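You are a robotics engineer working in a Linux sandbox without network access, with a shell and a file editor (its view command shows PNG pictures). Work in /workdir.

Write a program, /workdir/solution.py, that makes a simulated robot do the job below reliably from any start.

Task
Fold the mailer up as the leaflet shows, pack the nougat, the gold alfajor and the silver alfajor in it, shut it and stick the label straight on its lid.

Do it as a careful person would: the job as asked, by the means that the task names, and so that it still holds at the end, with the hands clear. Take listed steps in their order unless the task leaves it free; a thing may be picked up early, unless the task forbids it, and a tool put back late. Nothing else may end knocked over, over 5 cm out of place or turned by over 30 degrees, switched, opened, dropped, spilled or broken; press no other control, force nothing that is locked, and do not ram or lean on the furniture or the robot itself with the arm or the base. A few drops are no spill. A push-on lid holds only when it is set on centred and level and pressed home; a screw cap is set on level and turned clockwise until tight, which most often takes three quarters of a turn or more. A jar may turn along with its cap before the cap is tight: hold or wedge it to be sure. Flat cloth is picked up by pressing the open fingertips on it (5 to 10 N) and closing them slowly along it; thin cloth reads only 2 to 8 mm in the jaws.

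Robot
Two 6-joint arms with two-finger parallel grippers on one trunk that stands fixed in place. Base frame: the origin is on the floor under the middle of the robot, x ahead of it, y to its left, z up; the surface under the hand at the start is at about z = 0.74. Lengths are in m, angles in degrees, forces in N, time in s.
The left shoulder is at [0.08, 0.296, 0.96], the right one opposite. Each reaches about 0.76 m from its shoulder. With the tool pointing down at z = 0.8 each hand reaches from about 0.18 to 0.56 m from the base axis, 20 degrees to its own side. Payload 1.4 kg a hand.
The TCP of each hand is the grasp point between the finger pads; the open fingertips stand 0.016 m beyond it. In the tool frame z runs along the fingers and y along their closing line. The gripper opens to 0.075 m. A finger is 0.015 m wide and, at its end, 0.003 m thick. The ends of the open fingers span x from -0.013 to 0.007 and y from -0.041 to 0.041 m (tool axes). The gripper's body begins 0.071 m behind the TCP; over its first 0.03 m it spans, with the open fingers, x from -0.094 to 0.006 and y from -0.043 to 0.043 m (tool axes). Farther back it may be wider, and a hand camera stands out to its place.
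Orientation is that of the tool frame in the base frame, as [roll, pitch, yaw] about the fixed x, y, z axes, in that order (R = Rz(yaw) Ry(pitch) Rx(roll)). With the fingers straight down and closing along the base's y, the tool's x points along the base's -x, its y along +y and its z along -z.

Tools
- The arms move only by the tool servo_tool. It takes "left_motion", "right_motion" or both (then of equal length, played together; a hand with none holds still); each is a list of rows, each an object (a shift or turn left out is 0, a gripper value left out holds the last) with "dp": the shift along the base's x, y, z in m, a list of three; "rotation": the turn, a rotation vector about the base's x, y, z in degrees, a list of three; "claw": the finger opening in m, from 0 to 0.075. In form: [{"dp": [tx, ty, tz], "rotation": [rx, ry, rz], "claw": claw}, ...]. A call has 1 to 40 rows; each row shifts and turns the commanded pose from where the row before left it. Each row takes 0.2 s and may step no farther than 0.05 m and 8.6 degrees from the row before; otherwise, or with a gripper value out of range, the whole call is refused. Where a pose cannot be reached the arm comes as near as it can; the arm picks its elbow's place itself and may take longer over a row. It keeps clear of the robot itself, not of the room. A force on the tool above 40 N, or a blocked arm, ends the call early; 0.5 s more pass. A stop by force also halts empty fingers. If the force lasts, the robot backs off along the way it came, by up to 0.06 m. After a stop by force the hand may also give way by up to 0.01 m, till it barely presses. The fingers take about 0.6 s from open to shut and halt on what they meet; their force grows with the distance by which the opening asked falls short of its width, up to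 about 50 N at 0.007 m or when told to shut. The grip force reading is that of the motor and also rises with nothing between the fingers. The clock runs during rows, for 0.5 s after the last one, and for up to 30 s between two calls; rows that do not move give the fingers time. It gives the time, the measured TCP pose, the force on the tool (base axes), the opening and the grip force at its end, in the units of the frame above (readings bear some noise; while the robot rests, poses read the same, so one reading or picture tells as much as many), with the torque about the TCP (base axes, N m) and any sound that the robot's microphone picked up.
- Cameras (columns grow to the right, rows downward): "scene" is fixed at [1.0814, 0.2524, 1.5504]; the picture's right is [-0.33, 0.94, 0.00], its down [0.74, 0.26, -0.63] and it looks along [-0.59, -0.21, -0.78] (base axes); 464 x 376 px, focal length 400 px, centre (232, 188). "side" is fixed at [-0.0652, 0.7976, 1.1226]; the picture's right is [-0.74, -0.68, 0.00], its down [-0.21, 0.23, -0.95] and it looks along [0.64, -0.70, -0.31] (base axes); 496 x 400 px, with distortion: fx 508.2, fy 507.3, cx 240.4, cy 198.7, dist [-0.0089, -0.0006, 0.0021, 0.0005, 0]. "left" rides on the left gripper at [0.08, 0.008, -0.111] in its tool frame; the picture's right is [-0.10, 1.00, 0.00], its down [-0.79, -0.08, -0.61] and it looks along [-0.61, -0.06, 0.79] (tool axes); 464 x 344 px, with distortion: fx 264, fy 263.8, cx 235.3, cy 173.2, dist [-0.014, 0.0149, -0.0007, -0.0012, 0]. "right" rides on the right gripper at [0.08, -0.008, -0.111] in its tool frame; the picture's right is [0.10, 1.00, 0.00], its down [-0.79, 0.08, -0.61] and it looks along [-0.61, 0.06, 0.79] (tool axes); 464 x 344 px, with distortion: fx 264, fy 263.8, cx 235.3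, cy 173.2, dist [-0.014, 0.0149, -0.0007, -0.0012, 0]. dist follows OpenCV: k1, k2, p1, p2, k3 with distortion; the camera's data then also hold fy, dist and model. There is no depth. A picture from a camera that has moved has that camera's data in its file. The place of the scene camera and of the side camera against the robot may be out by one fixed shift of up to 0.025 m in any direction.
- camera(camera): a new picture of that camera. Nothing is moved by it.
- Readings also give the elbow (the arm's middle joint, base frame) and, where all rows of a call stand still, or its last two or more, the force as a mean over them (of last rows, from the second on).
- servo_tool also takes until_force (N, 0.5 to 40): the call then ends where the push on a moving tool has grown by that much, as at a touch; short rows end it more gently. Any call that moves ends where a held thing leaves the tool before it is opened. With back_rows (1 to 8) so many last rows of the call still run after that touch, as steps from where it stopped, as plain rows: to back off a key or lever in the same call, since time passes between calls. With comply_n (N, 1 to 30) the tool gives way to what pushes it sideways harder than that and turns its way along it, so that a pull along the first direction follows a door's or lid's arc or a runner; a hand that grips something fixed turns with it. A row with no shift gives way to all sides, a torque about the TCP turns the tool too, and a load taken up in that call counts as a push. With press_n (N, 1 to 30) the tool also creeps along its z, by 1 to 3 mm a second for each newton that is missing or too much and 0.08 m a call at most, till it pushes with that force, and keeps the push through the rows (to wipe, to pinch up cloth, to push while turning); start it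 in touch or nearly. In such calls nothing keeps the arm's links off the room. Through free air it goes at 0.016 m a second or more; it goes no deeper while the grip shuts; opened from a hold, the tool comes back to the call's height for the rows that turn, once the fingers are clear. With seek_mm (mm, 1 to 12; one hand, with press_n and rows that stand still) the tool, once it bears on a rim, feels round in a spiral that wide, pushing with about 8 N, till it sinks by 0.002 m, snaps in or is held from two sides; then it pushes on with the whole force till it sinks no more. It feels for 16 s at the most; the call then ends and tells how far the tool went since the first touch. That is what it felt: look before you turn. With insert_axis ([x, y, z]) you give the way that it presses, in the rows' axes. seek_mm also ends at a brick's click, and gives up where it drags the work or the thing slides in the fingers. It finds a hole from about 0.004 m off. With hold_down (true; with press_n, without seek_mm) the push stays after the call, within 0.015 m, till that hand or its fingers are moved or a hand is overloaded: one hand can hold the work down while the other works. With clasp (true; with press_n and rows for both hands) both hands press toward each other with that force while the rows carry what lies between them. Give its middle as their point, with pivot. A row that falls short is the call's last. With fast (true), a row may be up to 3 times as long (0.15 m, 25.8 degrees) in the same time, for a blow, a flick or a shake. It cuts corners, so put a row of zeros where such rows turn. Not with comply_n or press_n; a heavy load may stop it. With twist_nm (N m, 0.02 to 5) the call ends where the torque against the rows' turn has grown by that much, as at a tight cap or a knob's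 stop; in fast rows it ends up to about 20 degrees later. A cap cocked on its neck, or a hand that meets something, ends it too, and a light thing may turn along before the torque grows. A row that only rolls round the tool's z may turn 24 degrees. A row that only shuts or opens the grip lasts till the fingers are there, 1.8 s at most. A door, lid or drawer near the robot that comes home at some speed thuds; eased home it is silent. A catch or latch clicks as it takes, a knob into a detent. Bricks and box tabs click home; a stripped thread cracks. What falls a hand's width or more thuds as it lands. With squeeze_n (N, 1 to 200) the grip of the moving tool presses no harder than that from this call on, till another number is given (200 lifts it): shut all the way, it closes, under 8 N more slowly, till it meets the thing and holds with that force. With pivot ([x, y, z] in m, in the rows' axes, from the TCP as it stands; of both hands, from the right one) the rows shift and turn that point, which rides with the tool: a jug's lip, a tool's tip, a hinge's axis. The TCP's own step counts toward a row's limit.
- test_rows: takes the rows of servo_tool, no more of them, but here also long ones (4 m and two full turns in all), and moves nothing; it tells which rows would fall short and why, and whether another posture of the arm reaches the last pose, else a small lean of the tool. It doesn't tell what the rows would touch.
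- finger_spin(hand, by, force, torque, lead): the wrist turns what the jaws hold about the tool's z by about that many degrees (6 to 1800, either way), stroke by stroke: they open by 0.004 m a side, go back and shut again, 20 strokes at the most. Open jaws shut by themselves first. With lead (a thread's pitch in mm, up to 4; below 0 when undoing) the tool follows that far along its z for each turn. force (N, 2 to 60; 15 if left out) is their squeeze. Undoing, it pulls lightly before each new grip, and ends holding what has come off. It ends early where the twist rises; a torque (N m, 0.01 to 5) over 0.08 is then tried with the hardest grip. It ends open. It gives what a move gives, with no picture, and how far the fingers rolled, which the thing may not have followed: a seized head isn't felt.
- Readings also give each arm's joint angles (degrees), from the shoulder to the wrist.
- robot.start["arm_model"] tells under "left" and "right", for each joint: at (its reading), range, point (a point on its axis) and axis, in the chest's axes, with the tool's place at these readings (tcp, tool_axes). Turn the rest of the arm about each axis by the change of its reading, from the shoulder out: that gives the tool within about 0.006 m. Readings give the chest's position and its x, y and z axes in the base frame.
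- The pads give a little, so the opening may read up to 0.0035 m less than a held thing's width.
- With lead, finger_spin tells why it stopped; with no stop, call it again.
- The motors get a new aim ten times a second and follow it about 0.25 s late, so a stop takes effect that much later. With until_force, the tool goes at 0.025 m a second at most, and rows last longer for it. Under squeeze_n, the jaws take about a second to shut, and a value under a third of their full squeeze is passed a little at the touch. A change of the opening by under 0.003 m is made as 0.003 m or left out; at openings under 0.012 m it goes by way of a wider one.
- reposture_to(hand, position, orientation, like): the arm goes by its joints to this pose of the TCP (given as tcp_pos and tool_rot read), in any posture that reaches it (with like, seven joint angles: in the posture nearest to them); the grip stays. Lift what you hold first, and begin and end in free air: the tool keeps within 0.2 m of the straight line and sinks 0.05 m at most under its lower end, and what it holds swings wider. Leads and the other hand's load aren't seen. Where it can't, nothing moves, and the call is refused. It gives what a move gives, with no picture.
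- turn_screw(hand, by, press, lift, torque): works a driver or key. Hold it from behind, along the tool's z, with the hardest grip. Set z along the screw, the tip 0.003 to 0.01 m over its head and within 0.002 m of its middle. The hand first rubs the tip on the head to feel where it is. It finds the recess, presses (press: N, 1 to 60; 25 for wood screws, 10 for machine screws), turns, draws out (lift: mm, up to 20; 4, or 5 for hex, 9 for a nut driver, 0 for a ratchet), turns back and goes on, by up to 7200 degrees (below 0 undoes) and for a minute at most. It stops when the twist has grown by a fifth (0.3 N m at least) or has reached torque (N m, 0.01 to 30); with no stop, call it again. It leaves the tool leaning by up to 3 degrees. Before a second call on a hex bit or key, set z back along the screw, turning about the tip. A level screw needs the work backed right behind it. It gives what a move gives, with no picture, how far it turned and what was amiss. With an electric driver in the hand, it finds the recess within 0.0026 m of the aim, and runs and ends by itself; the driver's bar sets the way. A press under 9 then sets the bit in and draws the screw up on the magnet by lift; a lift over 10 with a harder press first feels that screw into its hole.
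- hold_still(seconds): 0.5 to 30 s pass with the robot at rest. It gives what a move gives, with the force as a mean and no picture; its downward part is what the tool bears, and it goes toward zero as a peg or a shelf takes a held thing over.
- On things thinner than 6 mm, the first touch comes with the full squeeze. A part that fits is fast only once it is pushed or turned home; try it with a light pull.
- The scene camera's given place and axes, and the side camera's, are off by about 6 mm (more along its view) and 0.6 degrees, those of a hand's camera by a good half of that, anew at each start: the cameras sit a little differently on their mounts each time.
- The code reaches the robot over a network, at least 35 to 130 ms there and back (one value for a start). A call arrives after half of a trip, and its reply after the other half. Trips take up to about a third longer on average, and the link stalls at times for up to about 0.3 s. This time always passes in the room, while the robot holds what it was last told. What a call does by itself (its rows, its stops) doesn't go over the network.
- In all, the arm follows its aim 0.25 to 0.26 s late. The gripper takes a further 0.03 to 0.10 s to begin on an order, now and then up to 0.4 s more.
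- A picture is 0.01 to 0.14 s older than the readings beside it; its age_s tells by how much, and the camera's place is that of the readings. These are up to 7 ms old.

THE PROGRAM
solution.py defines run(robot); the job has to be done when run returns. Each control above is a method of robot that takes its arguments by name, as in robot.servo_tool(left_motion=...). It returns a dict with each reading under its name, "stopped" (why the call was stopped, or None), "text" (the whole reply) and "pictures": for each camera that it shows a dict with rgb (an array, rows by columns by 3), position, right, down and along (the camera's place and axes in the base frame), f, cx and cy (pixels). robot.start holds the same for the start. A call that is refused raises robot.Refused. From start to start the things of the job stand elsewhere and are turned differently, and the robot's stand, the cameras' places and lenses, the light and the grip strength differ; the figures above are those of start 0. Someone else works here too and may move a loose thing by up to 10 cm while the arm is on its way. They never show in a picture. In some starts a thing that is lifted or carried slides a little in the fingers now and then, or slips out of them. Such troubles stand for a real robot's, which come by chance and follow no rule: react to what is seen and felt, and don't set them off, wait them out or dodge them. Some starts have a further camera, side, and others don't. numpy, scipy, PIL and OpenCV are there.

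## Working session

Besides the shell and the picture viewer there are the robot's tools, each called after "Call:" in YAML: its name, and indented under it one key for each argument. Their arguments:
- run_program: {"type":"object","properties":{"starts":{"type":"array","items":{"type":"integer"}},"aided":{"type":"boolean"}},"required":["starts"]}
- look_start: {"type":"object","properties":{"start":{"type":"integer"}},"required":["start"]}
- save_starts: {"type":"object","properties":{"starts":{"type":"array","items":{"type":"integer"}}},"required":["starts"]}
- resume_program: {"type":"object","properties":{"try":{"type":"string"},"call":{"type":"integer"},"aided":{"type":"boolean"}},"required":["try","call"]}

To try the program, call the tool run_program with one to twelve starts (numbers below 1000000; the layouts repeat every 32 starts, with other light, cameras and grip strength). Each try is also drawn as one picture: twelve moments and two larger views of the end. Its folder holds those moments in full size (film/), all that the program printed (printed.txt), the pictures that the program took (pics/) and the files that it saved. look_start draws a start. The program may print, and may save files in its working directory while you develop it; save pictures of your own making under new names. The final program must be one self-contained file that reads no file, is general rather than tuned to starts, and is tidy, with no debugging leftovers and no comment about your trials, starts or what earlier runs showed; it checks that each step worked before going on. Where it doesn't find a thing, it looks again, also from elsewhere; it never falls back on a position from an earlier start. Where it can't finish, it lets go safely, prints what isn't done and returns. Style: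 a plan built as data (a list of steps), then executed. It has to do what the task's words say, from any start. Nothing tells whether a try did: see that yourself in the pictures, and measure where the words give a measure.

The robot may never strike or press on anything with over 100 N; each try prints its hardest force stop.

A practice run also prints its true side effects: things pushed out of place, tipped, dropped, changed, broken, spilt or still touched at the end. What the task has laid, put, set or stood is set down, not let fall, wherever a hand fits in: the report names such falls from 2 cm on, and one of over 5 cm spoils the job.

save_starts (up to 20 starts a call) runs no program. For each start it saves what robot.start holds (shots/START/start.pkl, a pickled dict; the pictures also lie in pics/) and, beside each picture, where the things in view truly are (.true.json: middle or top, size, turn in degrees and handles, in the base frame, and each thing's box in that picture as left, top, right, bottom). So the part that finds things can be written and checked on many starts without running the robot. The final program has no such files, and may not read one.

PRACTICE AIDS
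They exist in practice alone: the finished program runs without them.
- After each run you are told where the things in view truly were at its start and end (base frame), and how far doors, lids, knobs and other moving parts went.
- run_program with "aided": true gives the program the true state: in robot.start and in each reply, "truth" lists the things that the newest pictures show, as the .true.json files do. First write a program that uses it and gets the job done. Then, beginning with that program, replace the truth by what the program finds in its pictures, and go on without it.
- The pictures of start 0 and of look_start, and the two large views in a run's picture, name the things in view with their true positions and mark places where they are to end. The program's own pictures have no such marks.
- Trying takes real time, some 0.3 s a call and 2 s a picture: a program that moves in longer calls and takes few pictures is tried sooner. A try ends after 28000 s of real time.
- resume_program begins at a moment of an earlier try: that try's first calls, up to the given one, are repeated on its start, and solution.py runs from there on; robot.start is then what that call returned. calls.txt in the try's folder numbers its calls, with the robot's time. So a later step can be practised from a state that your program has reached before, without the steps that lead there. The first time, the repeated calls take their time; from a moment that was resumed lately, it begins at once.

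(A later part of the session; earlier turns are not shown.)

Call:
run_program:
  starts: [160,162,168,173,183,190]
  aided: true

```text
start 160: the program ran to its end; ended at 235 s after 116 calls; force stops 0; side effects: none; picture: runs/073_start160/film.png
truly, at the start (base frame, m): mailer middle [0.406, 0.216, 0.741], turned -84.0 degrees; nougat middle [0.714, 0.411, 0.748], turned 0.0 degrees; mailer inside top [0.41, 0.217, 0.743], turned -84.0 degrees; gold alfajor middle [0.444, -0.077, 0.749], turned -172.0 degrees; silver alfajor middle [0.501, -0.228, 0.749], turned -175.0 degrees; label middle [0.529, -0.093, 0.815], turned -94.0 degrees; mailer front wall middle [0.316, 0.207, 0.741], turned to -0.0 degrees (shut 90.0, open 0.0); mailer left front ear middle [0.307, 0.311, 0.741], turned to -0.0 degrees (shut 90.0, open 0.0); mailer right front ear middle [0.327, 0.104, 0.741], turned to -0.0 degrees (shut 90.0, open 0.0); steel spout middle [0.341, -0.575, 0.764], turned -90.0 degrees; mailer left outer wall middle [0.394, 0.336, 0.741], turned to -0.0 degrees (shut 90.0, open 0.0); mailer right outer wall middle [0.418, 0.097, 0.741], turned to -0.0 degrees (shut 90.0, open 0.0); soda charger middle [0.45, -0.555, 0.78], turned -90.0 degrees; mailer back wall middle [0.496, 0.225, 0.741], turned to -0.0 degrees (shut 90.0, open 0.0); mailer left wall top middle [0.39, 0.375, 0.741], turned to 0.0 degrees (shut 90.0, open 0.0); mailer right wall top middle [0.422, 0.057, 0.741], turned to 0.0 degrees (shut 90.0, open 0.0)
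truly, at the end (base frame, m): mailer middle [0.361, 0.195, 0.742], turned -86.0 degrees; nougat middle [0.714, 0.411, 0.748], turned 0.0 degrees; mailer inside top [0.365, 0.195, 0.743], turned -86.0 degrees; gold alfajor middle [0.444, -0.077, 0.749], turned -172.0 degrees; silver alfajor middle [0.501, -0.228, 0.749], turned -175.0 degrees; label middle [0.529, -0.093, 0.815], turned -94.0 degrees; mailer right front ear middle [0.284, 0.085, 0.76], turned to 0.1 degrees (shut 90.0, open 0.0); mailer front wall middle [0.277, 0.189, 0.761], turned to 32.7 degrees (shut 90.0, open 0.0); mailer right outer wall middle [0.369, 0.075, 0.742], turned to 0.1 degrees (shut 90.0, open 0.0); mailer right wall top middle [0.371, 0.035, 0.742], turned to -0.0 degrees (shut 90.0, open 0.0); mailer left front ear middle [0.271, 0.293, 0.76], turned to 0.0 degrees (shut 90.0, open 0.0); mailer right inner wall middle [0.374, -0.004, 0.742], turned to -0.0 degrees (shut 90.0, open 0.0); mailer right back ear middle [0.457, 0.097, 0.742], turned to 0.0 degrees (shut 90.0, open 0.0); mailer back wall middle [0.451, 0.201, 0.742], turned to 0.0 degrees (shut 90.0, open 0.0); mailer left outer wall middle [0.353, 0.314, 0.742], turned to 0.0 degrees (shut 90.0, open 0.0); mailer left wall top middle [0.35, 0.354, 0.742], turned to -0.0 degrees (shut 90.0, open 0.0)
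truly, parts that move: mailer front wall turns from 90 (shut) to 0 (open) degrees: -0 at the start, -0.1 to 61.8 on the way, 32.7 at the end; mailer left front ear turns from 90 (shut) to 0 (open) degrees: -0 at the start, -0 to -0 on the way, 0 at the end; mailer right front ear turns from 90 (shut) to 0 (open) degrees: -0 at the start, -0 to 0.1 on the way, 0.1 at the end; mailer left outer wall turns from 90 (shut) to 0 (open) degrees: -0 at the start, -0 to 0.2 on the way, 0 at the end; mailer right outer wall turns from 90 (shut) to 0 (open) degrees: -0 at the start, -0 to 0.5 on the way, 0.1 at the end; mailer back wall turns from 90 (shut) to 0 (open) degrees: -0 at the start, -0.1 to -0 on the way, 0 at the end; mailer left wall top turns from 90 (shut) to 0 (open) degrees: 0 at the start, 0 to 0 on the way, -0 at the end; mailer right wall top turns from 90 (shut) to 0 (open) degrees: 0 at the start, 0 to 0 on the way, -0 at the end
UNFINISHED 5 Carry the hands cannot get at it
reached 5 sim 219 real 474 cpu 91

start 162: the program ran to its end; ended at 1163 s after 572 calls; force stops 0; side effects: none; picture: runs/073_start162/film.png
truly, at the start (base frame, m): mailer middle [0.444, 0.123, 0.741], turned -97.0 degrees; nougat middle [0.713, 0.381, 0.748], turned 111.0 degrees; mailer inside top [0.448, 0.123, 0.743], turned -97.0 degrees; gold alfajor middle [0.454, -0.314, 0.749], turned -180.0 degrees; silver alfajor middle [0.643, -0.093, 0.749], turned -123.0 degrees; label middle [0.478, -0.16, 0.815], turned -104.0 degrees; mailer left front ear middle [0.368, 0.237, 0.741], turned to -0.0 degrees (shut 90.0, open 0.0); mailer front wall middle [0.355, 0.134, 0.741], turned to -0.0 degrees (shut 90.0, open 0.0); mailer left outer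 wall middle [0.459, 0.242, 0.741], turned to -0.0 degrees (shut 90.0, open 0.0); mailer left wall top middle [0.464, 0.282, 0.741], turned to 0.0 degrees (shut 90.0, open 0.0); mailer right inner wall middle [0.42, -0.074, 0.741], turned to 0.0 degrees (shut 90.0, open 0.0); mailer left inner wall middle [0.469, 0.321, 0.741], turned to 0.0 degrees (shut 90.0, open 0.0); mailer right wall top middle [0.425, -0.035, 0.741], turned to 0.0 degrees (shut 90.0, open 0.0); mailer left back ear middle [0.545, 0.216, 0.741], turned to 0.0 degrees (shut 90.0, open 0.0); mailer right front ear middle [0.343, 0.031, 0.741], turned to -0.0 degrees (shut 90.0, open 0.0); mailer back wall middle [0.534, 0.112, 0.741], turned to -0.0 degrees (shut 90.0, open 0.0)
truly, at the end (base frame, m): mailer middle [0.372, 0.037, 0.741], turned -86.0 degrees; nougat middle [0.378, 0.003, 0.751], turned -180.0 degrees; mailer inside top [0.376, 0.037, 0.743], turned -86.0 degrees; gold alfajor middle [0.374, 0.061, 0.752], turned -145.0 degrees; silver alfajor middle [0.553, -0.02, 0.749], turned -122.0 degrees; label middle [0.478, -0.16, 0.815], turned -104.0 degrees; mailer left lid wing middle [0.417, 0.139, 0.866], turned to -0.1 degrees (shut 90.0, open 0.0); mailer left wall top middle [0.366, 0.117, 0.814], turned to 90.6 degrees (shut 90.0, open 0.0); mailer left front ear middle [0.336, 0.114, 0.777], turned to 89.5 degrees (shut 90.0, open 0.0); mailer left outer wall middle [0.366, 0.12, 0.778], turned to 89.6 degrees (shut 90.0, open 0.0); mailer left inner wall middle [0.366, 0.113, 0.779], turned to 88.8 degrees (shut 90.0, open 0.0); mailer left back ear middle [0.396, 0.119, 0.776], turned to 89.5 degrees (shut 90.0, open 0.0); mailer right lid wing middle [0.431, -0.058,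 0.866], turned to 0.3 degrees (shut 90.0, open 0.0); mailer tuck flap middle [0.422, 0.04, 0.952], turned to 0.4 degrees (shut 90.0, open 0.0); steel spout middle [0.391, -0.625, 0.764], turned -90.0 degrees; mailer right wall top middle [0.378, -0.043, 0.814], turned to 90.6 degrees (shut 90.0, open 0.0)
truly, parts that move: mailer left front ear turns from 90 (shut) to 0 (open) degrees: -0 at the start, -2.7 to 140.4 on the way, 89.5 at the end; mailer front wall turns from 90 (shut) to 0 (open) degrees: -0 at the start, -0 to 136.7 on the way, 89.3 at the end; mailer left outer wall turns from 90 (shut) to 0 (open) degrees: -0 at the start, -0 to 90.3 on the way, 89.6 at the end; mailer left wall top turns from 90 (shut) to 0 (open) degrees: 0 at the start, 0 to 98 on the way, 90.6 at the end; mailer right inner wall turns from 90 (shut) to 0 (open) degrees: 0 at the start, 0 to 120.7 on the way, 88.9 at the end; mailer left inner wall turns from 90 (shut) to 0 (open) degrees: 0 at the start, 0 to 110.3 on the way, 88.8 at the end; mailer right wall top turns from 90 (shut) to 0 (open) degrees: 0 at the start, -0.3 to 92.5 on the way, 90.6 at the end; mailer left back ear turns from 90 (shut) to 0 (open) degrees: 0 at the start, 0 to 141.2 on the way, 89.5 at the end
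UNFINISHED 28 Drag the hands cannot get at it
reached 28 sim 1155 real 2072 cpu 266

start 168: the program ran to its end; ended at 1528 s after 686 calls; force stops 0; side effects: none; picture: runs/073_start168/film.png
truly, at the start (base frame, m): mailer middle [0.458, 0.077, 0.741], turned -70.0 degrees; nougat middle [0.787, 0.314, 0.748], turned -1.0 degrees; mailer inside top [0.462, 0.079, 0.743], turned -70.0 degrees; gold alfajor middle [0.354, -0.145, 0.749], turned -60.0 degrees; silver alfajor middle [0.351, -0.232, 0.749], turned 104.0 degrees; label middle [0.519, -0.279, 0.815], turned -121.0 degrees; mailer right front ear middle [0.41, -0.051, 0.741], turned to -0.0 degrees (shut 90.0, open 0.0); mailer right inner wall middle [0.527, -0.109, 0.741], turned to 0.0 degrees (shut 90.0, open 0.0); mailer right wall top middle [0.513, -0.073, 0.741], turned to 0.0 degrees (shut 90.0, open 0.0); mailer right outer wall middle [0.499, -0.035, 0.741], turned to -0.0 degrees (shut 90.0, open 0.0); label feeder middle [0.553, -0.3, 0.777], turned -121.0 degrees; mailer front wall middle [0.373, 0.046, 0.741], turned to -0.0 degrees (shut 90.0, open 0.0); mailer left inner wall middle [0.389, 0.264, 0.741], turned to 0.0 degrees (shut 90.0, open 0.0); mailer right back ear middle [0.577, 0.011, 0.741], turned to 0.0 degrees (shut 90.0, open 0.0); mailer left wall top middle [0.403, 0.227, 0.741], turned to 0.0 degrees (shut 90.0, open 0.0); mailer left front ear middle [0.338, 0.144, 0.741], turned to -0.0 degrees (shut 90.0, open 0.0)
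truly, at the end (base frame, m): mailer middle [0.424, -0.001, 0.741], turned -94.0 degrees; nougat middle [0.424, -0.038, 0.751], turned -10.0 degrees; mailer inside top [0.428, -0.001, 0.743], turned -94.0 degrees; gold alfajor middle [0.432, 0.021, 0.752], turned -98.0 degrees; silver alfajor middle [0.435, 0.021, 0.77], turned 17.0 degrees; label middle [0.427, -0.021, 0.814], turned -96.0 degrees; mailer right wall top middle [0.418, -0.081, 0.815], turned to 89.9 degrees (shut 90.0, open 0.0); label feeder middle [0.554, -0.3, 0.777], turned -121.0 degrees; mailer left wall top middle [0.43, 0.079, 0.815], turned to 85.1 degrees (shut 90.0, open 0.0); mailer right front ear middle [0.388, -0.078, 0.777], turned to 89.5 degrees (shut 90.0, open 0.0); mailer left front ear middle [0.4, 0.081, 0.777], turned to 89.5 degrees (shut 90.0, open 0.0); mailer right outer wall middle [0.418, -0.084, 0.778], turned to 89.6 degrees (shut 90.0, open 0.0); mailer right lid wing middle [0.421, -0.073, 0.785], turned to 89.2 degrees (shut 90.0, open 0.0); mailer right inner wall middle [0.419, -0.077, 0.779], turned to 89.5 degrees (shut 90.0, open 0.0); mailer left outer wall middle [0.431, 0.083, 0.778], turned to 89.6 degrees (shut 90.0, open 0.0); mailer left inner wall middle [0.43, 0.075, 0.779], turned to 94.3 degrees (shut 90.0, open 0.0)
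truly, parts that move: mailer right front ear turns from 90 (shut) to 0 (open) degrees: -0 at the start, -3.3 to 141.2 on the way, 89.5 at the end; mailer right inner wall turns from 90 (shut) to 0 (open) degrees: 0 at the start, -0.1 to 113 on the way, 89.5 at the end; mailer right wall top turns from 90 (shut) to 0 (open) degrees: 0 at the start, -0.3 to 92.4 on the way, 89.9 at the end; mailer right outer wall turns from 90 (shut) to 0 (open) degrees: -0 at the start, -2.1 to 90.3 on the way, 89.6 at the end; mailer front wall turns from 90 (shut) to 0 (open) degrees: -0 at the start, -0 to 137.2 on the way, 89.3 at the end; mailer left inner wall turns from 90 (shut) to 0 (open) degrees: 0 at the start, -0.3 to 109.8 on the way, 94.3 at the end; mailer right back ear turns from 90 (shut) to 0 (open) degrees: 0 at the start, 0 to 142.1 on the way, 89.5 at the end; mailer left wall top turns from 90 (shut) to 0 (open) degrees: 0 at the start, -0.1 to 99.4 on the way, 85.1 at the end
reached 42 sim 1527 real 2899 cpu 337

start 173: the program ran to its end; ended at 1171 s after 510 calls; force stops 0; side effects: none; picture: runs/073_start173/film.png
truly, at the start (base frame, m): mailer middle [0.411, 0.157, 0.741], turned -82.0 degrees; nougat middle [0.734, 0.351, 0.748], turned -145.0 degrees; mailer inside top [0.414, 0.157, 0.743], turned -82.0 degrees; gold alfajor middle [0.411, -0.157, 0.749], turned 151.0 degrees; silver alfajor middle [0.381, -0.282, 0.749], turned -17.0 degrees; label middle [0.508, -0.173, 0.815], turned -72.0 degrees; mailer front wall middle [0.321, 0.144, 0.741], turned to -0.0 degrees (shut 90.0, open 0.0); steel spout middle [0.341, -0.575, 0.764], turned -90.0 degrees; mailer right front ear middle [0.337, 0.041, 0.741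], turned to -0.0 degrees (shut 90.0, open 0.0); mailer left front ear middle [0.308, 0.247, 0.741], turned to -0.0 degrees (shut 90.0, open 0.0); mailer right outer wall middle [0.428, 0.038, 0.741], turned to -0.0 degrees (shut 90.0, open 0.0); soda charger middle [0.45, -0.555, 0.78], turned -90.0 degrees; mailer left outer wall middle [0.393, 0.276, 0.741], turned to -0.0 degrees (shut 90.0, open 0.0); mailer right wall top middle [0.433, -0.001, 0.741], turned to 0.0 degrees (shut 90.0, open 0.0); red trigger middle [0.375, -0.645, 0.769], turned -90.0 degrees; dip tube middle [0.45, -0.665, 0.839], turned -90.0 degrees
truly, at the end (base frame, m): mailer middle [0.346, 0.018, 0.741], turned -67.0 degrees; nougat middle [0.356, -0.021, 0.751], turned -162.0 degrees; mailer inside top [0.35, 0.02, 0.743], turned -67.0 degrees; gold alfajor middle [0.361, -0.153, 0.749], turned -157.0 degrees; silver alfajor middle [0.347, 0.04, 0.752], turned 22.0 degrees; label middle [0.508, -0.173, 0.815], turned -72.0 degrees; mailer right lid wing middle [0.409, -0.053, 0.865], turned to 49.5 degrees (shut 90.0, open 0.0); mailer right wall top middle [0.378, -0.055, 0.815], turned to 88.6 degrees (shut 90.0, open 0.0); mailer right outer wall middle [0.379, -0.059, 0.778], turned to 89.6 degrees (shut 90.0, open 0.0); mailer left lid wing middle [0.339, 0.113, 0.865], turned to 48.9 degrees (shut 90.0, open 0.0); mailer lid middle [0.393, 0.038, 0.867], turned to 1.6 degrees (shut 90.0, open 0.0); mailer right back ear middle [0.405, -0.044, 0.776], turned to 89.5 degrees (shut 90.0, open 0.0); mailer right inner wall middle [0.376, -0.052, 0.779], turned to 90.9 degrees (shut 90.0, open 0.0); mailer right front ear middle [0.35, -0.067, 0.777], turned to 89.5 degrees (shut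 90.0, open 0.0); mailer back wall middle [0.396, 0.039, 0.778], turned to 91.0 degrees (shut 90.0, open 0.0); mailer left back ear middle [0.342, 0.104, 0.776], turned to 89.5 degrees (shut 90.0, open 0.0)
truly, parts that move: mailer front wall turns from 90 (shut) to 0 (open) degrees: -0 at the start, -0 to 139.7 on the way, 89.5 at the end; mailer right front ear turns from 90 (shut) to 0 (open) degrees: -0 at the start, -6.7 to 140.1 on the way, 89.5 at the end; mailer left front ear turns from 90 (shut) to 0 (open) degrees: -0 at the start, -6.7 to 140.4 on the way, 89.5 at the end; mailer right outer wall turns from 90 (shut) to 0 (open) degrees: -0 at the start, -1.4 to 90.4 on the way, 89.6 at the end; mailer left outer wall turns from 90 (shut) to 0 (open) degrees: -0 at the start, -0 to 90.3 on the way, 89.6 at the end; mailer right wall top turns from 90 (shut) to 0 (open) degrees: 0 at the start, -0.2 to 91.4 on the way, 88.6 at the end; mailer back wall turns from 90 (shut) to 0 (open) degrees: -0 at the start, -0.3 to 91.1 on the way, 91 at the end; mailer left wall top turns from 90 (shut) to 0 (open) degrees: 0 at the start, -0.3 to 99.3 on the way, 90.4 at the end
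UNFINISHED 27 Put the gold alfajor slips from the fingers
UNFINISHED 36 Enter the hands cannot get at it
reached 36 sim 1159 real 2327 cpu 244

start 183: the program ran to its end; ended at 477 s after 238 calls; force stops 0; side effects: siphon leaflet was pushed out of place; picture: runs/073_start183/film.png
truly, at the start (base frame, m): mailer middle [0.327, 0.048, 0.741], turned -93.0 degrees; nougat middle [0.598, 0.192, 0.748], turned 104.0 degrees; mailer inside top [0.331, 0.048, 0.743], turned -93.0 degrees; gold alfajor middle [0.266, -0.229, 0.749], turned -15.0 degrees; silver alfajor middle [0.409, -0.44, 0.749], turned -127.0 degrees; label middle [0.36, -0.267, 0.815], turned -71.0 degrees; label feeder middle [0.398, -0.254, 0.777], turned -71.0 degrees; mailer right inner wall middle [0.318, -0.151, 0.741], turned to 0.0 degrees (shut 90.0, open 0.0); mailer right wall top middle [0.32, -0.112, 0.741], turned to 0.0 degrees (shut 90.0, open 0.0); mailer front wall middle [0.237, 0.052, 0.741], turned to -0.0 degrees (shut 90.0, open 0.0); mailer right front ear middle [0.234, -0.052, 0.741], turned to -0.0 degrees (shut 90.0, open 0.0); mailer right outer wall middle [0.322, -0.072, 0.741], turned to -0.0 degrees (shut 90.0, open 0.0); mailer left front ear middle [0.243, 0.156, 0.741], turned to -0.0 degrees (shut 90.0, open 0.0); mailer back wall middle [0.418, 0.044, 0.741], turned to -0.0 degrees (shut 90.0, open 0.0); mailer right back ear middle [0.412, -0.06, 0.741], turned to 0.0 degrees (shut 90.0, open 0.0); mailer left outer wall middle [0.333, 0.168, 0.741], turned to -0.0 degrees (shut 90.0, open 0.0)
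truly, at the end (base frame, m): mailer middle [0.55, -0.057, 0.742], turned -162.0 degrees; nougat middle [0.704, 0.24, 0.748], turned 102.0 degrees; mailer inside top [0.551, -0.061, 0.743], turned -162.0 degrees; gold alfajor middle [0.266, -0.229, 0.749], turned -15.0 degrees; silver alfajor middle [0.409, -0.44, 0.749], turned -127.0 degrees; label middle [0.36, -0.267, 0.815], turned -71.0 degrees; mailer right wall top middle [0.398, -0.106, 0.742], turned to 0.7 degrees (shut 90.0, open 0.0); mailer right inner wall middle [0.36, -0.118, 0.743], turned to 0.9 degrees (shut 90.0, open 0.0); mailer right front ear middle [0.433, -0.032, 0.776], turned to -1.2 degrees (shut 90.0, open 0.0); mailer right outer wall middle [0.436, -0.094, 0.742], turned to 0.3 degrees (shut 90.0, open 0.0); mailer right back ear middle [0.478, -0.174, 0.742], turned to 0.9 degrees (shut 90.0, open 0.0); label feeder middle [0.398, -0.254, 0.777], turned -71.0 degrees; mailer front wall middle [0.532, 0.0, 0.777], turned to 81.8 degrees (shut 90.0, open 0.0); mailer left front ear middle [0.631, 0.032, 0.776], turned to -1.0 degrees (shut 90.0, open 0.0); mailer back wall middle [0.578, -0.143, 0.742], turned to -0.3 degrees (shut 90.0, open 0.0); mailer right lid wing middle [0.51, -0.257, 0.744], turned to 0.8 degrees (shut 90.0, open 0.0)
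truly, parts that move: mailer right inner wall turns from 90 (shut) to 0 (open) degrees: 0 at the start, 0 to 3.1 on the way, 0.9 at the end; mailer right wall top turns from 90 (shut) to 0 (open) degrees: 0 at the start, -0.1 to 7.6 on the way, 0.7 at the end; mailer front wall turns from 90 (shut) to 0 (open) degrees: -0 at the start, -0.1 to 138.8 on the way, 81.8 at the end; mailer right front ear turns from 90 (shut) to 0 (open) degrees: -0 at the start, -5.5 to 0.1 on the way, -1.2 at the end; mailer right outer wall turns from 90 (shut) to 0 (open) degrees: -0 at the start, -0 to 2.9 on the way, 0.3 at the end; mailer left front ear turns from 90 (shut) to 0 (open) degrees: -0 at the start, -5.5 to 0.1 on the way, -1 at the end; mailer back wall turns from 90 (shut) to 0 (open) degrees: -0 at the start, -1 to 2.1 on the way, -0.3 at the end; mailer right back ear turns from 90 (shut) to 0 (open) degrees: 0 at the start, -1.4 to 1.3 on the way, 0.9 at the end
UNFINISHED 6 Carry the hands cannot get at it
reached 6 sim 446 real 861 cpu 162

start 190: the program ran to its end; ended at 453 s after 221 calls; force stops 0; side effects: none; picture: runs/073_start190/film.png
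truly, at the start (base frame, m): mailer middle [0.463, -0.04, 0.741], turned -62.0 degrees; nougat middle [0.772, 0.15, 0.748], turned 73.0 degrees; mailer inside top [0.467, -0.038, 0.743], turned -62.0 degrees; gold alfajor middle [0.402, -0.321, 0.749], turned -95.0 degrees; silver alfajor middle [0.513, -0.478, 0.749], turned 34.0 degrees; label middle [0.563, -0.32, 0.815], turned -107.0 degrees; mailer left front ear middle [0.336, 0.01, 0.741], turned to -0.0 degrees (shut 90.0, open 0.0); mailer left wall top middle [0.388, 0.101, 0.741], turned to 0.0 degrees (shut 90.0, open 0.0); mailer left outer wall middle [0.407, 0.066, 0.741], turned to -0.0 degrees (shut 90.0, open 0.0); mailer left inner wall middle [0.37, 0.136, 0.741], turned to 0.0 degrees (shut 90.0, open 0.0); mailer front wall middle [0.384, -0.082, 0.741], turned to -0.0 degrees (shut 90.0, open 0.0); mailer left back ear middle [0.493, 0.094, 0.741], turned to 0.0 degrees (shut 90.0, open 0.0); mailer right front ear middle [0.434, -0.174, 0.741], turned to -0.0 degrees (shut 90.0, open 0.0); mailer back wall middle [0.543, 0.003, 0.741], turned to -0.0 degrees (shut 90.0, open 0.0); mailer right outer wall middle [0.52, -0.146, 0.741], turned to -0.0 degrees (shut 90.0, open 0.0); mailer left lid wing middle [0.575, 0.132, 0.741], turned to 0.0 degrees (shut 90.0, open 0.0)
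truly, at the end (base frame, m): mailer middle [0.407, 0.166, 0.742], turned -88.0 degrees; nougat middle [0.786, 0.146, 0.748], turned 89.0 degrees; mailer inside top [0.411, 0.167, 0.743], turned -88.0 degrees; gold alfajor middle [0.402, -0.321, 0.749], turned -95.0 degrees; silver alfajor middle [0.513, -0.478, 0.749], turned 34.0 degrees; label middle [0.563, -0.32, 0.815], turned -107.0 degrees; mailer right front ear middle [0.353, 0.061, 0.776], turned to 1.1 degrees (shut 90.0, open 0.0); mailer right inner wall middle [0.413, -0.033, 0.742], turned to 0.0 degrees (shut 90.0, open 0.0); mailer right wall top middle [0.412, 0.007, 0.742], turned to -0.0 degrees (shut 90.0, open 0.0); mailer right outer wall middle [0.411, 0.046, 0.742], turned to 0.1 degrees (shut 90.0, open 0.0); mailer front wall middle [0.349, 0.165, 0.777], turned to 82.9 degrees (shut 90.0, open 0.0); mailer right back ear middle [0.5, 0.065, 0.742], turned to 1.3 degrees (shut 90.0, open 0.0); mailer right lid wing middle [0.589, 0.073, 0.742], turned to 1.3 degrees (shut 90.0, open 0.0); mailer left front ear middle [0.37, 0.249, 0.779], turned to 81.8 degrees (shut 90.0, open 0.0); mailer back wall middle [0.498, 0.169, 0.742], turned to -0.0 degrees (shut 90.0, open 0.0); mailer left outer wall middle [0.404, 0.286, 0.742], turned to -0.2 degrees (shut 90.0, open 0.0)
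truly, parts that move: mailer left front ear turns from 90 (shut) to 0 (open) degrees: -0 at the start, -7.3 to 140.4 on the way, 81.8 at the end; mailer left wall top turns from 90 (shut) to 0 (open) degrees: 0 at the start, -0.1 to 0 on the way, -0.1 at the end; mailer left outer wall turns from 90 (shut) to 0 (open) degrees: -0 at the start, -2.3 to 0.4 on the way, -0.2 at the end; mailer left inner wall turns from 90 (shut) to 0 (open) degrees: 0 at the start, 0 to 0 on the way, -0 at the end; mailer front wall turns from 90 (shut) to 0 (open) degrees: -0 at the start, -0 to 140.1 on the way, 82.9 at the end; mailer left back ear turns from 90 (shut) to 0 (open) degrees: 0 at the start, 0 to 0.4 on the way, 0.4 at the end; mailer right front ear turns from 90 (shut) to 0 (open) degrees: -0 at the start, -7.3 to 2.3 on the way, 1.1 at the end; mailer back wall turns from 90 (shut) to 0 (open) degrees: -0 at the start, -0.1 to -0 on the way, -0 at the end
UNFINISHED 7 Carry the step Carry did not work
reached 7 sim 452 real 826 cpu 124
```

```bash
cd /workdir; cat /tmp/scan.txt; for s in 160 162 168 173 183 190; do ls -l --time-style=full-iso runs/073_start$s/state_1.pkl runs/073_start$s/film.png | awk '{print $7,$9}'; done; grep "== saved 42" runs/073_start168/log.txt; wc runs/073_*/log.txt
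```

```text
shift 38.2 0.1 [ 0.42  0.   -4.  ]
L 0 [ 0.53 -0.09] -4 Keep 0.67 Flap 0.35 Wings 0.25 Enter 0.57 Tuck 0.44 Peel 0.28
shift 38.2 0.1 [ 0.42  0.   -4.  ]
L 1 [ 0.52 -0.28] -2 Keep 0.67 Flap 0.35 Wings 0.25 Enter 0.57 Tuck 0.45 Peel 0.27
shift 43.6 1.1 [ 0.43  0.02 -1.  ]
L 2 [ 0.48 -0.16] -14 Keep 0.68 Flap 0.44 Wings 0.25 Enter 0.84 Tuck 0.45 Peel 0.24
shift 46.2 0.1 [ 0.43  0.   -4.  ]
L 3 [ 0.57 -0.34] 7 Keep 0.67 Flap 0.25 Wings 0.25 Enter 0.57 Tuck 0.45 Peel 0.19
shift 38.2 0.1 [ 0.42  0.   -4.  ]
L 4 [ 0.49 -0.22] 11 Keep 0.68 Flap 0.37 Wings 0.25 Enter 0.57 Tuck 0.45 Peel 0.21
shift 38.2 3.9 [ 0.43  0.04 -1.  ]
L 5 [ 0.45 -0.14] -19 Keep 0.67 Flap 0.44 Wings 0.25 Enter 1.28 Tuck 0.45 Peel 0.08
shift 38.2 0.2 [ 0.42  0.01 -4.  ]
L 6 [ 0.43 -0.19] 17 Keep 0.68 Flap 0.37 Wings 0.25 Enter 0.80 Tuck 0.45 Peel 0.33
shift 38.2 0.1 [ 0.42  0.   -4.  ]
L 7 [ 0.51 -0.24] 14 Keep 0.67 Flap 0.35 Wings 0.25 Enter 0.57 Tuck 0.45 Peel 0.30
shift 38.2 0.1 [ 0.42  0.   -4.  ]
L 8 [ 0.52 -0.28] -31 Keep 0.67 Flap 0.36 Wings 0.25 Enter 0.57 Tuck 0.45 Peel 0.33
shift 38.2 0.1 [ 0.42  0.   -4.  ]
L 9 [ 0.55 -0.21] 10 Keep 0.67 Flap 0.34 Wings 0.25 Enter 0.57 Tuck 0.45 Peel 0.27
shift 38.2 0.1 [ 0.42  0.   -4.  ]
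L 10 [ 0.42 -0.39] 14 Keep 0.67 Flap 0.35 Wings 0.25 Enter 0.56 Tuck 0.45 Peel 0.77
shift 38.2 0.1 [ 0.42  0.   -4.  ]
L 11 [ 0.42 -0.32] 9 Keep 0.67 Flap 0.34 Wings 0.38 Enter 1.79 Tuck 0.44 Peel 0.42
shift 38.2 5.1 [ 0.41  0.05 -1.  ]
L 12 [ 0.48 -0.13] 12 Keep 0.67 Flap 0.86 Wings 0.25 Enter 0.54 Tuck 0.46 Peel 0.24
shift 38.2 0.1 [ 0.42  0.   -4.  ]
L 13 [ 0.51 -0.17] 18 Keep 0.67 Flap 0.35 Wings 0.25 Enter 0.57 Tuck 0.44 Peel 0.27
shift 38.2 0.1 [ 0.42  0.   -4.  ]
L 14 [ 0.55 -0.16] -3 Keep 0.67 Flap 0.35 Wings 0.25 Enter 0.57 Tuck 0.45 Peel 0.27
shift 38.2 0.1 [ 0.42  0.   -4.  ]
L 15 [ 0.5  -0.35] 19 Keep 0.67 Flap 0.34 Wings 0.25 Enter 0.55 Tuck 0.44 Peel 0.30
shift 38.2 0.1 [ 0.42  0.   -4.  ]
L 16 [ 0.5  -0.31] -23 Keep 0.67 Flap 0.36 Wings 0.25 Enter 0.57 Tuck 0.44 Peel 0.15
shift 38.2 0.1 [ 0.42  0.   -4.  ]
L 17 [ 0.47 -0.3 ] -20 Keep 0.68 Flap 0.35 Wings 0.36 Enter 0.53 Tuck 0.44 Peel 0.38
shift 38.2 0.1 [ 0.42  0.   -4.  ]
L 18 [ 0.53 -0.09] -10 Keep 0.67 Flap 0.36 Wings 0.25 Enter 0.57 Tuck 0.46 Peel 0.95
shift 38.2 0.1 [ 0.42  0.   -4.  ]
L 19 [ 0.41 -0.24] 1 Keep 0.67 Flap 0.36 Wings 0.38 Enter 0.83 Tuck 0.45 Peel 0.53
shift 44.5 0.1 [ 0.43  0.   -4.  ]
L 20 [ 0.59 -0.22] 10 Keep 0.67 Flap 0.26 Wings 0.25 Enter 0.57 Tuck 0.45 Peel 0.22
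shift 38.2 0.1 [ 0.42  0.   -4.  ]
L 21 [ 0.5  -0.21] -8 Keep 0.67 Flap 0.35 Wings 0.31 Enter 0.55 Tuck 0.45 Peel 0.29
shift 38.2 0.1 [ 0.42  0.   -4.  ]
L 22 [ 0.45 -0.35] 1 Keep 0.67 Flap 0.36 Wings 0.32 Enter 0.67 Tuck 0.45 Peel 0.32
shift 38.2 0.1 [ 0.42  0.   -4.  ]
L 23 [ 0.36 -0.27] 19 Keep 0.67 Flap 0.36 Wings 0.38 Enter 0.96 Tuck 0.45 Peel 1.72
shift 38.2 0.1 [ 0.42  0.   -4.  ]
L 24 [ 0.48 -0.24] -17 Keep 0.68 Flap 0.35 Wings 0.36 Enter 0.64 Tuck 0.45 Peel 0.53
shift 38.2 0.1 [ 0.42  0.   -4.  ]
L 25 [ 0.54 -0.15] 1 Keep 0.67 Flap 0.35 Wings 0.25 Enter 0.57 Tuck 0.45 Peel 0.22
shift 40.8 0.1 [ 0.42  0.   -4.  ]
L 26 [ 0.41 -0.41] 8 Keep 0.68 Flap 0.34 Wings 0.25 Enter 0.57 Tuck 0.45 Peel 0.43
shift 38.2 0.1 [ 0.42  0.   -4.  ]
L 27 [ 0.48 -0.35] 19 Keep 0.67 Flap 0.35 Wings 0.32 Enter 0.53 Tuck 0.45 Peel 0.20
shift 38.2 0.1 [ 0.42  0.   -4.  ]
L 28 [ 0.41 -0.25] -10 Keep 0.67 Flap 0.36 Wings 0.37 Enter 0.85 Tuck 0.45 Peel 0.33
shift 38.2 0.1 [ 0.42  0.   -4.  ]
L 29 [ 0.44 -0.28] 24 Keep 0.67 Flap 0.35 Wings 0.37 Enter 0.85 Tuck 0.45 Peel 0.21
shift 69.0 0.1 [ 0.42  0.   -4.  ]
L 30 [ 0.56 -0.32] -17 Keep 0.67 Flap 0.35 Wings 0.25 Enter 0.57 Tuck 0.44 Peel 0.21
shift 38.2 0.1 [ 0.42  0.   -4.  ]
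L 31 [ 0.53 -0.27] 0 Keep 0.67 Flap 0.37 Wings 0.25 Enter 0.57 Tuck 0.46 Peel 0.44
00:00:00.000000000 runs/073_start160/film.png
19:59:17.151688458 runs/073_start160/state_1.pkl
00:00:00.000000000 runs/073_start162/film.png
19:59:46.107688458 runs/073_start162/state_1.pkl
00:00:00.000000000 runs/073_start168/film.png
19:59:16.031688458 runs/073_start168/state_1.pkl
00:00:00.000000000 runs/073_start173/film.png
19:59:14.759688458 runs/073_start173/state_1.pkl
00:00:00.000000000 runs/073_start183/film.png
19:59:50.059688458 runs/073_start183/state_1.pkl
00:00:00.000000000 runs/073_start190/film.png
19:59:17.115688458 runs/073_start190/state_1.pkl
== saved 42 call 682 sim 1522 real 2890 {'camera': [278, 225, 278, 0], 'servo_tool': [378, 1845, 0, 1354], 'hold_still': [24, 335, 0, 166], 'reposture_to': [2, 2, 0, 2]}
    59    731   3977 runs/073_start160/log.txt
   372   5491  30420 runs/073_start162/log.txt
   446   7050  39015 runs/073_start168/log.txt
   374   5746  31388 runs/073_start173/log.txt
   143   1832  10148 runs/073_start183/log.txt
   120   1623   8843 runs/073_start190/log.txt
  1514  22473 123791 total
```

View /workdir/runs/073_start168/film.png

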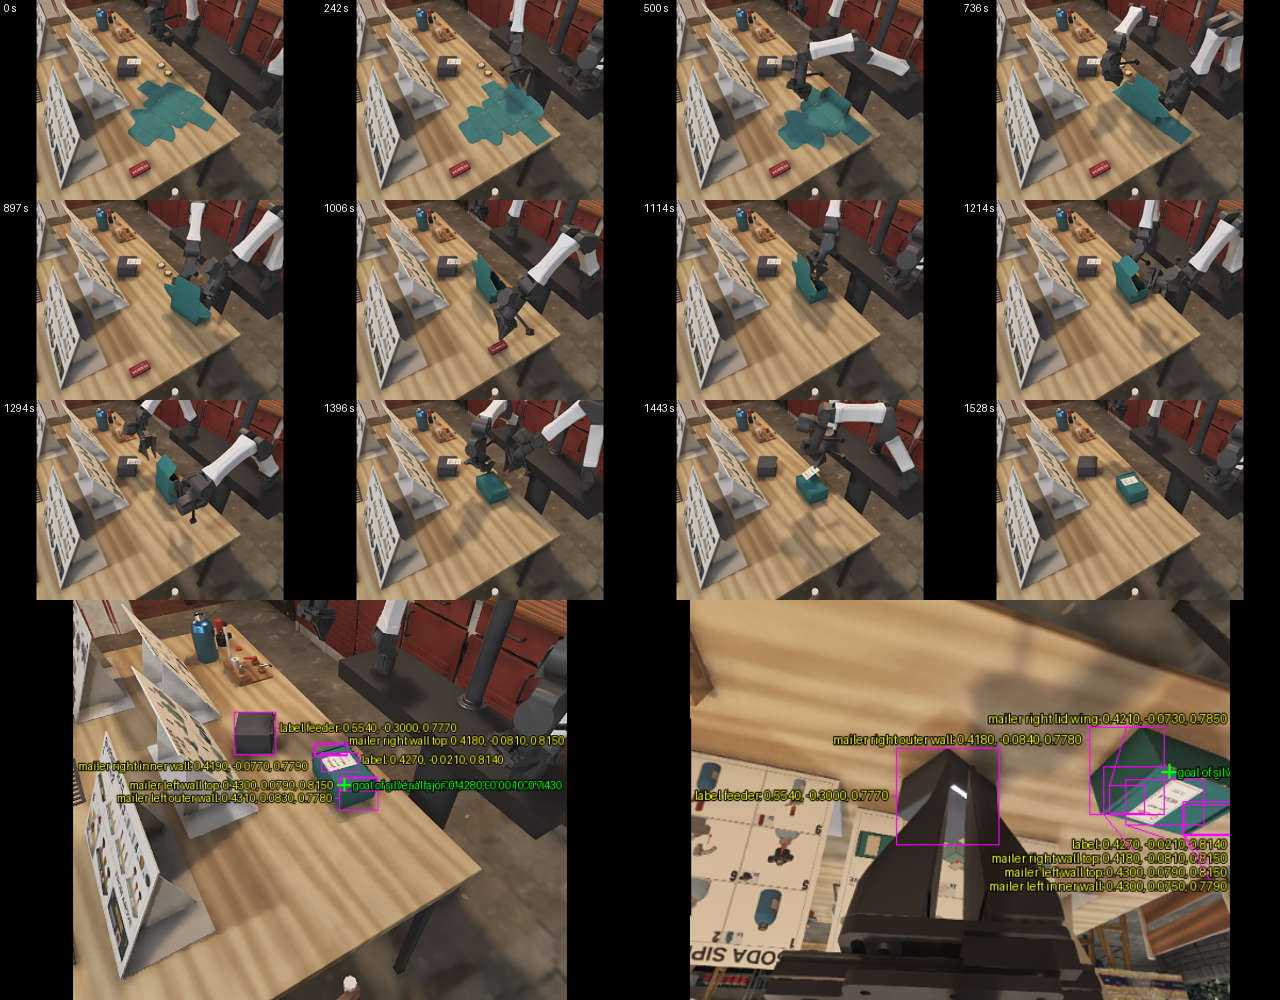

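```bash
cd /workdir && cut -c1-190 runs/073_start160/log.txt | grep -v "^== saved" | tail -48; echo; echo ======190; cut -c1-190 runs/073_start190/log.txt | grep -v "^== saved" | sed -n '4,200p' | grep -v -E "^  (down|press|near|seek|opening|leave|ease)"
```

```text
  seek label 0.84 [ 0.541 -0.106] -4 err [-3. -2.] 1
  seek nougat 0.59 [0.734 0.401] 0 err [-4.  4.] 1
  seek gold alfajor 0.58 [ 0.458 -0.09 ] 0 err [-2. -4.] -0
  seek silver alfajor 0.62 [ 0.51  -0.237] 0 err [-4.  1.] -0
bounds [0.3 0.5] [0.735 0.07 ]
STEP 2 Slide
slide 3.5 0.0 [0.38 0.19 0.  ]
PLAN Slide  ['left'] cost 0.00 worst 0.00 1 heading=-82.7 pitch=9.96 u=0.0201 call 44
  look [(336, 358), (100, 102), (188, 200)] err -0.9 -0.9 -0.1
  down    l off[ 0 1 -1] F[-0.  0.  0.2]  M[0.406, 0.216, 0.741] 6
  press   l off[-1 0 0] F[-0.3 -0.1 -6.4]  M[0.406, 0.216, 0.741] 6
  drag    l off[-3 -1 -2] F[-3. -0.3 -5.4]  M[0.361, 0.195, 0.741] 3
  up      l off[ 1 0 -1] F[-0. -0.1 1.1]  M[0.361, 0.195, 0.742] 3
  look [(341, 359), (147, 162), (171, 191)] err -0.0 -1.4 -0.1
slide 0.1 0.0 [0.38 0.19 0.  ]
STEP 3 Calibrate
left [(230, 253), (242, 262), (244, 256), (235, 251), (149, 196)]
right [(248, 257), (185, 197), (171, 188), (213, 245), (168, 189)]
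calibration [1.4 1.3 0.6 0.8 1.4 0.4 0.7 2.2 1.1 1.5 0.9 1.  0.8 1.2 2.  1.3 0.6 1.  0.6 0.8] [ 1.4 -0.6  0.2 -5.3  0.5  0.4] [-0.6  0.3 -0.2 -1.5  2.7  4. ] [ 0.0054 -0.0095 -0.0001 -0.0258
scene [(405, 421)]
STEP 4 Pry
PLAN Pry front ['left', -1, 48] cost 0.21 worst 0.10 1 side=-0.392 along=0.0409 pitch=1.87 end pitch=30.6 call 79
  look [(281, 298), (106, 115), (143, 160)] err -1.0 -1.4 0.3
  near    l off[ 0 -1 -1] F[ 0.1 -0.1 -0. ]  M[0.361, 0.195, 0.742] 3
  press   l off[-1 1 0] F[ -2.8 -0.1 -12.4]  M[0.361, 0.195, 0.742] 3
  opening 0.0707 0.075
  roll    l off[1 4 1] F[ -1.3 -0.8 -12. ] f51 M[0.36, 0.195, 0.741] 3
  opening 0.068
  leave   l off[ 1 0 -1] F[ 0.4 -0.2 1. ] f25 M[0.36, 0.194, 0.742] 3
  look [(288, 316), (98, 112), (146, 160)] err -0.1 -1.0 0.2 f 26/25
PLAN Pry front ['left', -1, 48] cost 0.81 worst 0.41 1 side=-0.108 along=0.0514 pitch=2.09 end pitch=36.5 call 95
  look [(285, 296), (105, 115), (143, 160)] err 0.1 -1.1 0.3 f 26/25
  near    l off[ 0 0 -1] F[-0.1 -0.2 1. ] f25 M[0.36, 0.194, 0.742] 3
  press   l off[-3 2 0] F[ -2.6  0.1 -13.4] f25 M[0.36, 0.194, 0.742] 3
  opening 0.064 0.07408405464751219
   [105 servo_tool] stopped in row 9 (left hand): the held thing left the tool; the commanded pose is now the measured one
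cut short stopped in row 9 (left hand): the held thing left the tool; the commanded pose is now the measured one []
  roll    l off[0 0 0] F[1.3 0.6 1.1] f60 Ro0 M[0.36, 0.194, 0.741] 3
  opening 0.0559
  leave   l off[0 0 0] F[-0.2 0.1 -0.5] f33 M[0.361, 0.195, 0.742] 4
  look [(281, 311), (74, 90), (143, 162)] err -0.9 -1.5 0.2 f 34/33
STEP 5 Carry
PLAN Carry front ['left', -1, 32] cost 7.61 worst 1.55 8 u=-0.089 v=-0.06 aim=-27.9 call 113
  key fold ['left'] [(1.55, 3), (0.0, 0), (0.26, 43)] []
PLAN Carry front ['left', -1, 32] cost 7.61 worst 1.53 8 u=-0.0887 v=-0.06 aim=-28 call 113
  key fold ['left'] [(1.53, 3), (0.0, 0), (0.27, 42)] []
UNFINISHED 5 the hands cannot get at it
   label {'centre': [0.529, -0.093, 0.815], 'size': [0.055, 0.085, 0.0], 'yaw': -94.0, 'tilt': 0, 'foot_top_z': [0.814, 0.816]} [0.0739, 0.0749]

======190
calibration [0.5 0.7 0.9 1.  0.9 0.8 1.  0.6 1.3 1.4] [-0.6 -0.6  1.2 -0.2  0.7  1. ] [ 0.3 -0.2  0.4 -1.  -0.7  2.7] [ 0.0022  0.0054  0.0001 -0.002 ]
scene [(223, 262)]
STEP 1 Survey
bounds [0.335 0.325] [ 0.745 -0.095]
STEP 2 Slide
slide 64.3 3.8 [0.41  0.115 0.   ]
PLAN Slide  ['right'] cost 0.03 worst 0.02 1 heading=61 pitch=17.1 u=0.018 call 44
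  look [(327, 356), (223, 274), (115, 131)] err -0.8 0.3 0.0
  drag    r off[-1 -2 2] F[ 1.8 3. -5.5]  M[0.437, 0.057, 0.741] 13
  up      r off[ 2 -1 0] F[0.2 0.3 0.9]  M[0.437, 0.057, 0.742] 13
  look [(330, 344), (169, 250), (154, 189)] err -0.1 1.3 -0.0
slide 17.7 1.0 [0.41  0.175 0.   ]
PLAN Slide  ['left'] cost 0.00 worst 0.00 1 heading=-30.6 pitch=10 u=0.0199 call 55
  look [(170, 191), (125, 148), (73, 74)] err -1.0 -1.4 0.3
  drag    l off[ 0 2 -1] F[-0.2 2.7 -5.8]  M[0.42, 0.132, 0.741] 5
  up      l off[-1 0 -2] F[0.1 0.1 0.9]  M[0.42, 0.132, 0.741] 5
  look [(217, 223), (180, 206), (160, 168)] err -0.4 -0.8 0.1
slide 3.4 1.0 [0.41  0.175 0.   ]
PLAN Slide  ['left'] cost 0.00 worst 0.00 1 heading=26.9 pitch=9.98 u=0.02 call 67
  look [(173, 178), (159, 185), (130, 140)] err -0.9 -0.9 0.0
  drag    l off[-5 4 -1] F[ 0.1 2.6 -6.2]  M[0.412, 0.172, 0.741] 2
  up      l off[ 0 0 -2] F[0.1 0.3 0.8]  M[0.413, 0.172, 0.742] 2
  look [(191, 209), (172, 187), (135, 145)] err -1.3 -0.9 0.3
slide 1.9 1.0 [0.41  0.175 0.   ]
STEP 3 Calibrate
left [(238, 262), (237, 265), (244, 259), (233, 250), (131, 177)]
right [(236, 249), (173, 185), (166, 183), (215, 250), (153, 194)]
calibration [1.  1.3 1.3 1.5 1.3 1.1 1.5 1.1 1.6 2.1 1.4 1.5 0.8 1.1 2.5 1.1 1.6 1.  1.8 1. ] [-0.6  0.3 -0.1  0.1  0.5  0.7] [-0.1  0.2  0.  -0.9 -0.6  2.6] [ 0.0043  0.0025 -0.0005 -0.0067
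scene [(237, 256)]
STEP 4 Pry
PLAN Pry front ['left', -1, 48] cost 0.22 worst 0.09 1 side=-0.609 along=0.041 pitch=1.98 end pitch=31.6 call 102
  look [(205, 245), (106, 120), (133, 141)] err -1.2 -1.9 0.2
  roll    l off[-1 4 -1] F[ -0.6 -0.7 -11.7] f48 M[0.412, 0.172, 0.741] 2
  look [(195, 214), (86, 109), (133, 141)] err -1.5 -2.0 0.2 f 24/24
PLAN Pry front ['left', -1, 48] cost 0.83 worst 0.45 1 side=-0.62 along=0.0498 pitch=2.17 end pitch=37.6 call 118
  look [(196, 232), (103, 116), (133, 141)] err -0.9 -1.8 0.1 f 24/24
   [126 servo_tool] stopped in row 8 (left hand): the held thing left the tool; the commanded pose is now the measured one
cut short stopped in row 8 (left hand): the held thing left the tool; the commanded pose is now the measured one []
  roll    l off[0 0 0] F[1.3 0.4 2. ] f66 Ro1 M[0.411, 0.172, 0.741] 2
  look [(190, 212), (83, 97), (127, 140)] err -1.0 -2.1 -0.5 f 36/36
STEP 5 Carry
PLAN Carry front ['left', -1, 32] cost 6.35 worst 1.58 8 u=-0.1 v=-0.06 aim=-35.1 call 134
  key fold ['left'] [(1.58, 3), (0.0, 0), (0.34, 42)] []
PLAN Carry front ['left', -1, 32] cost 6.35 worst 1.20 8 u=-0.096 v=-0.06 aim=-37.4 call 134
  key fold ['left'] [(1.2, 3), (0.0, 0), (0.43, 54)] []
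  look [(241, 263), (199, 225), (130, 141)] err 0.6 -0.8 -0.6 f 37/36
  around  l off[0 1 0] F[ 0.2 -1.1 -0.8] f25 M[0.429, 0.166, 0.742] 3
  shut    l off[10 -4 15] F[ 0.5 -2.1 -3.5] f53 M[0.455, 0.158, 0.741] 2
  fold    l off[18 -2 17] F[-2.1 -1.5 -8.3] f139 Lfe-5 Rfe-5 M[0.414, 0.158, 0.741] 4
  dwell   l off[18 -2 16] F[-2.2 -1.3 -8.2] f140 Lfe-7 Rfe-7 M[0.413, 0.158, 0.741] 4
  look [(226, 247), (67, 156), (133, 141)] err 0.1 0.1 0.2 f 83/85
STEP 6 Carry
PLAN Carry left front ear ['left', -1, 0] cost 1.63 worst 0.25 2 u=-0.103 v=0.113 aim=-10.6 hold u=0.013 hold v=-0.177 hold heading=-21.4 hold pitch=11.1 hold roll=-0.0306 call 149
  look [(267, 277), (89, 177), (133, 157)] err 0.7 0.8 0.1 f 82/83
  around  l off[1 0 1] F[-0.2 -0.2 0.1] f83 Lfe-1 Rfe-1 M[0.405, 0.166, 0.742] 2
  shut    l off[0 1 0] F[-0.1 -0.4 0.3] f82 Rfe-1 M[0.406, 0.166, 0.742] 2
  fold    l off[ 1 -1 1] F[ 0.1 0.2 -0.7] f82 Lfe140 Rfe-1 Ri0 Ro-1 M[0.406, 0.166, 0.742] 2
  dwell   l off[ 1 -1 1] F[-0.1 0.3 -0.9] f82 Lfe140 Rfe-1 Ri1 Ro-1 M[0.406, 0.166, 0.742] 2
  look [(269, 280), (100, 307), (129, 156)] err 1.2 -0.1 -0.1 f 82/82 Lfe 83/82
STEP 7 Carry
PLAN Carry right front ear ['left', 1, 0] cost 1.84 worst 0.25 1 u=-0.104 v=-0.107 aim=-9.59 hold u=0.04 hold v=-0.196 hold heading=22.8 hold pitch=13.3 hold roll=21.8 call 168
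   [169 servo_tool] left hand out of reach, approached as far as the arm can: row 24 (row 24: the arm would meet the other arm; short by 0.025 m and 5.0 degrees)
cut short None ['left hand out of reach, approached as far as the arm can: row 24 (row 24: the arm would meet the other arm; short by 0.025 m and 5.0 degrees)']
anchor refused
anchor refused
  look [(181, 205), (106, 148), (138, 149)] err 0.9 -1.3 -0.5 f 84/82 Lfe 83/82
  around  l off[13 -4 20] F[ 0.5 -1.5 -8.4] f87 Lfe82 Rbe2 Rlidw2 Ro3 M[0.406, 0.166, 0.745] 2
  shut    l off[10 -4 -2] F[-2.1 -0.3 3.7] f83 Lfe82 Rbe1 Rlidw1 M[0.406, 0.166, 0.742] 2
  look [(168, 179), (103, 144), (134, 146)] err 0.5 -0.7 -0.6 f 78/76 Lfe 83/82
PLAN Carry right front ear ['left', 1, 0] cost 1.84 worst 0.25 1 u=-0.105 v=-0.108 aim=-7.44 hold u=0.0103 hold v=-0.197 hold heading=34.7 hold pitch=10.6 hold roll=25.3 call 186
  look [(171, 181), (100, 146), (153, 199)] err 0.5 -0.1 -0.3 f 78/76 Lfe 83/82
  around  l off[ 7 -6 19] F[ 2.4 -1. -8.8] f78 Lfe82 Rbe2 Rlidw2 Ro2 M[0.406, 0.166, 0.745] 2
  shut    l off[13 -7 18] F[ 0.7 -1.2 -7.2] f93 Lfe82 Lo-2 Rbe2 Rlidw2 Ro3 M[0.407, 0.166, 0.745] 2
  look [(204, 210), (79, 152), (165, 206)] err 3.0 0.2 -0.7 f 84/83 Lfe 83/82 Rfe 2/1
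PLAN Carry right front ear ['left', 1, 0] cost 2.03 worst 0.25 1 u=-0.102 v=-0.107 aim=-5.82 hold u=0.019 hold v=-0.2 hold heading=18.6 hold pitch=11.2 hold roll=32.2 call 201
  look [(118, 131), (96, 139), (165, 194)] err 0.2 -0.2 -0.8 f 85/83 Lfe 83/82 Rfe 3/1
  around  l off[10 -5 21] F[ 0.6 -1. -8.9] f86 Lfe82 Rbe2 Rfe1 Rlidw2 Ro3 M[0.407, 0.166, 0.745] 2
  shut    l off[ 9 -5 20] F[ 0.9 -1. -8.1] f93 Lfe82 Lo-2 Rbe2 Rfe2 Rlidw2 Ro3 M[0.407, 0.166, 0.745] 2
  look [(123, 142), (95, 138), (165, 204)] err 0.8 0.2 -0.9 f 85/83 Lfe 83/82 Rfe 3/1
UNFINISHED 7 the step Carry did not work
   label {'centre': [0.563, -0.32, 0.815], 'size': [0.055, 0.085, 0.0], 'yaw': -107.0, 'tilt': 0, 'foot_top_z': [0.814, 0.816]} [0.0211, 0.0]
```

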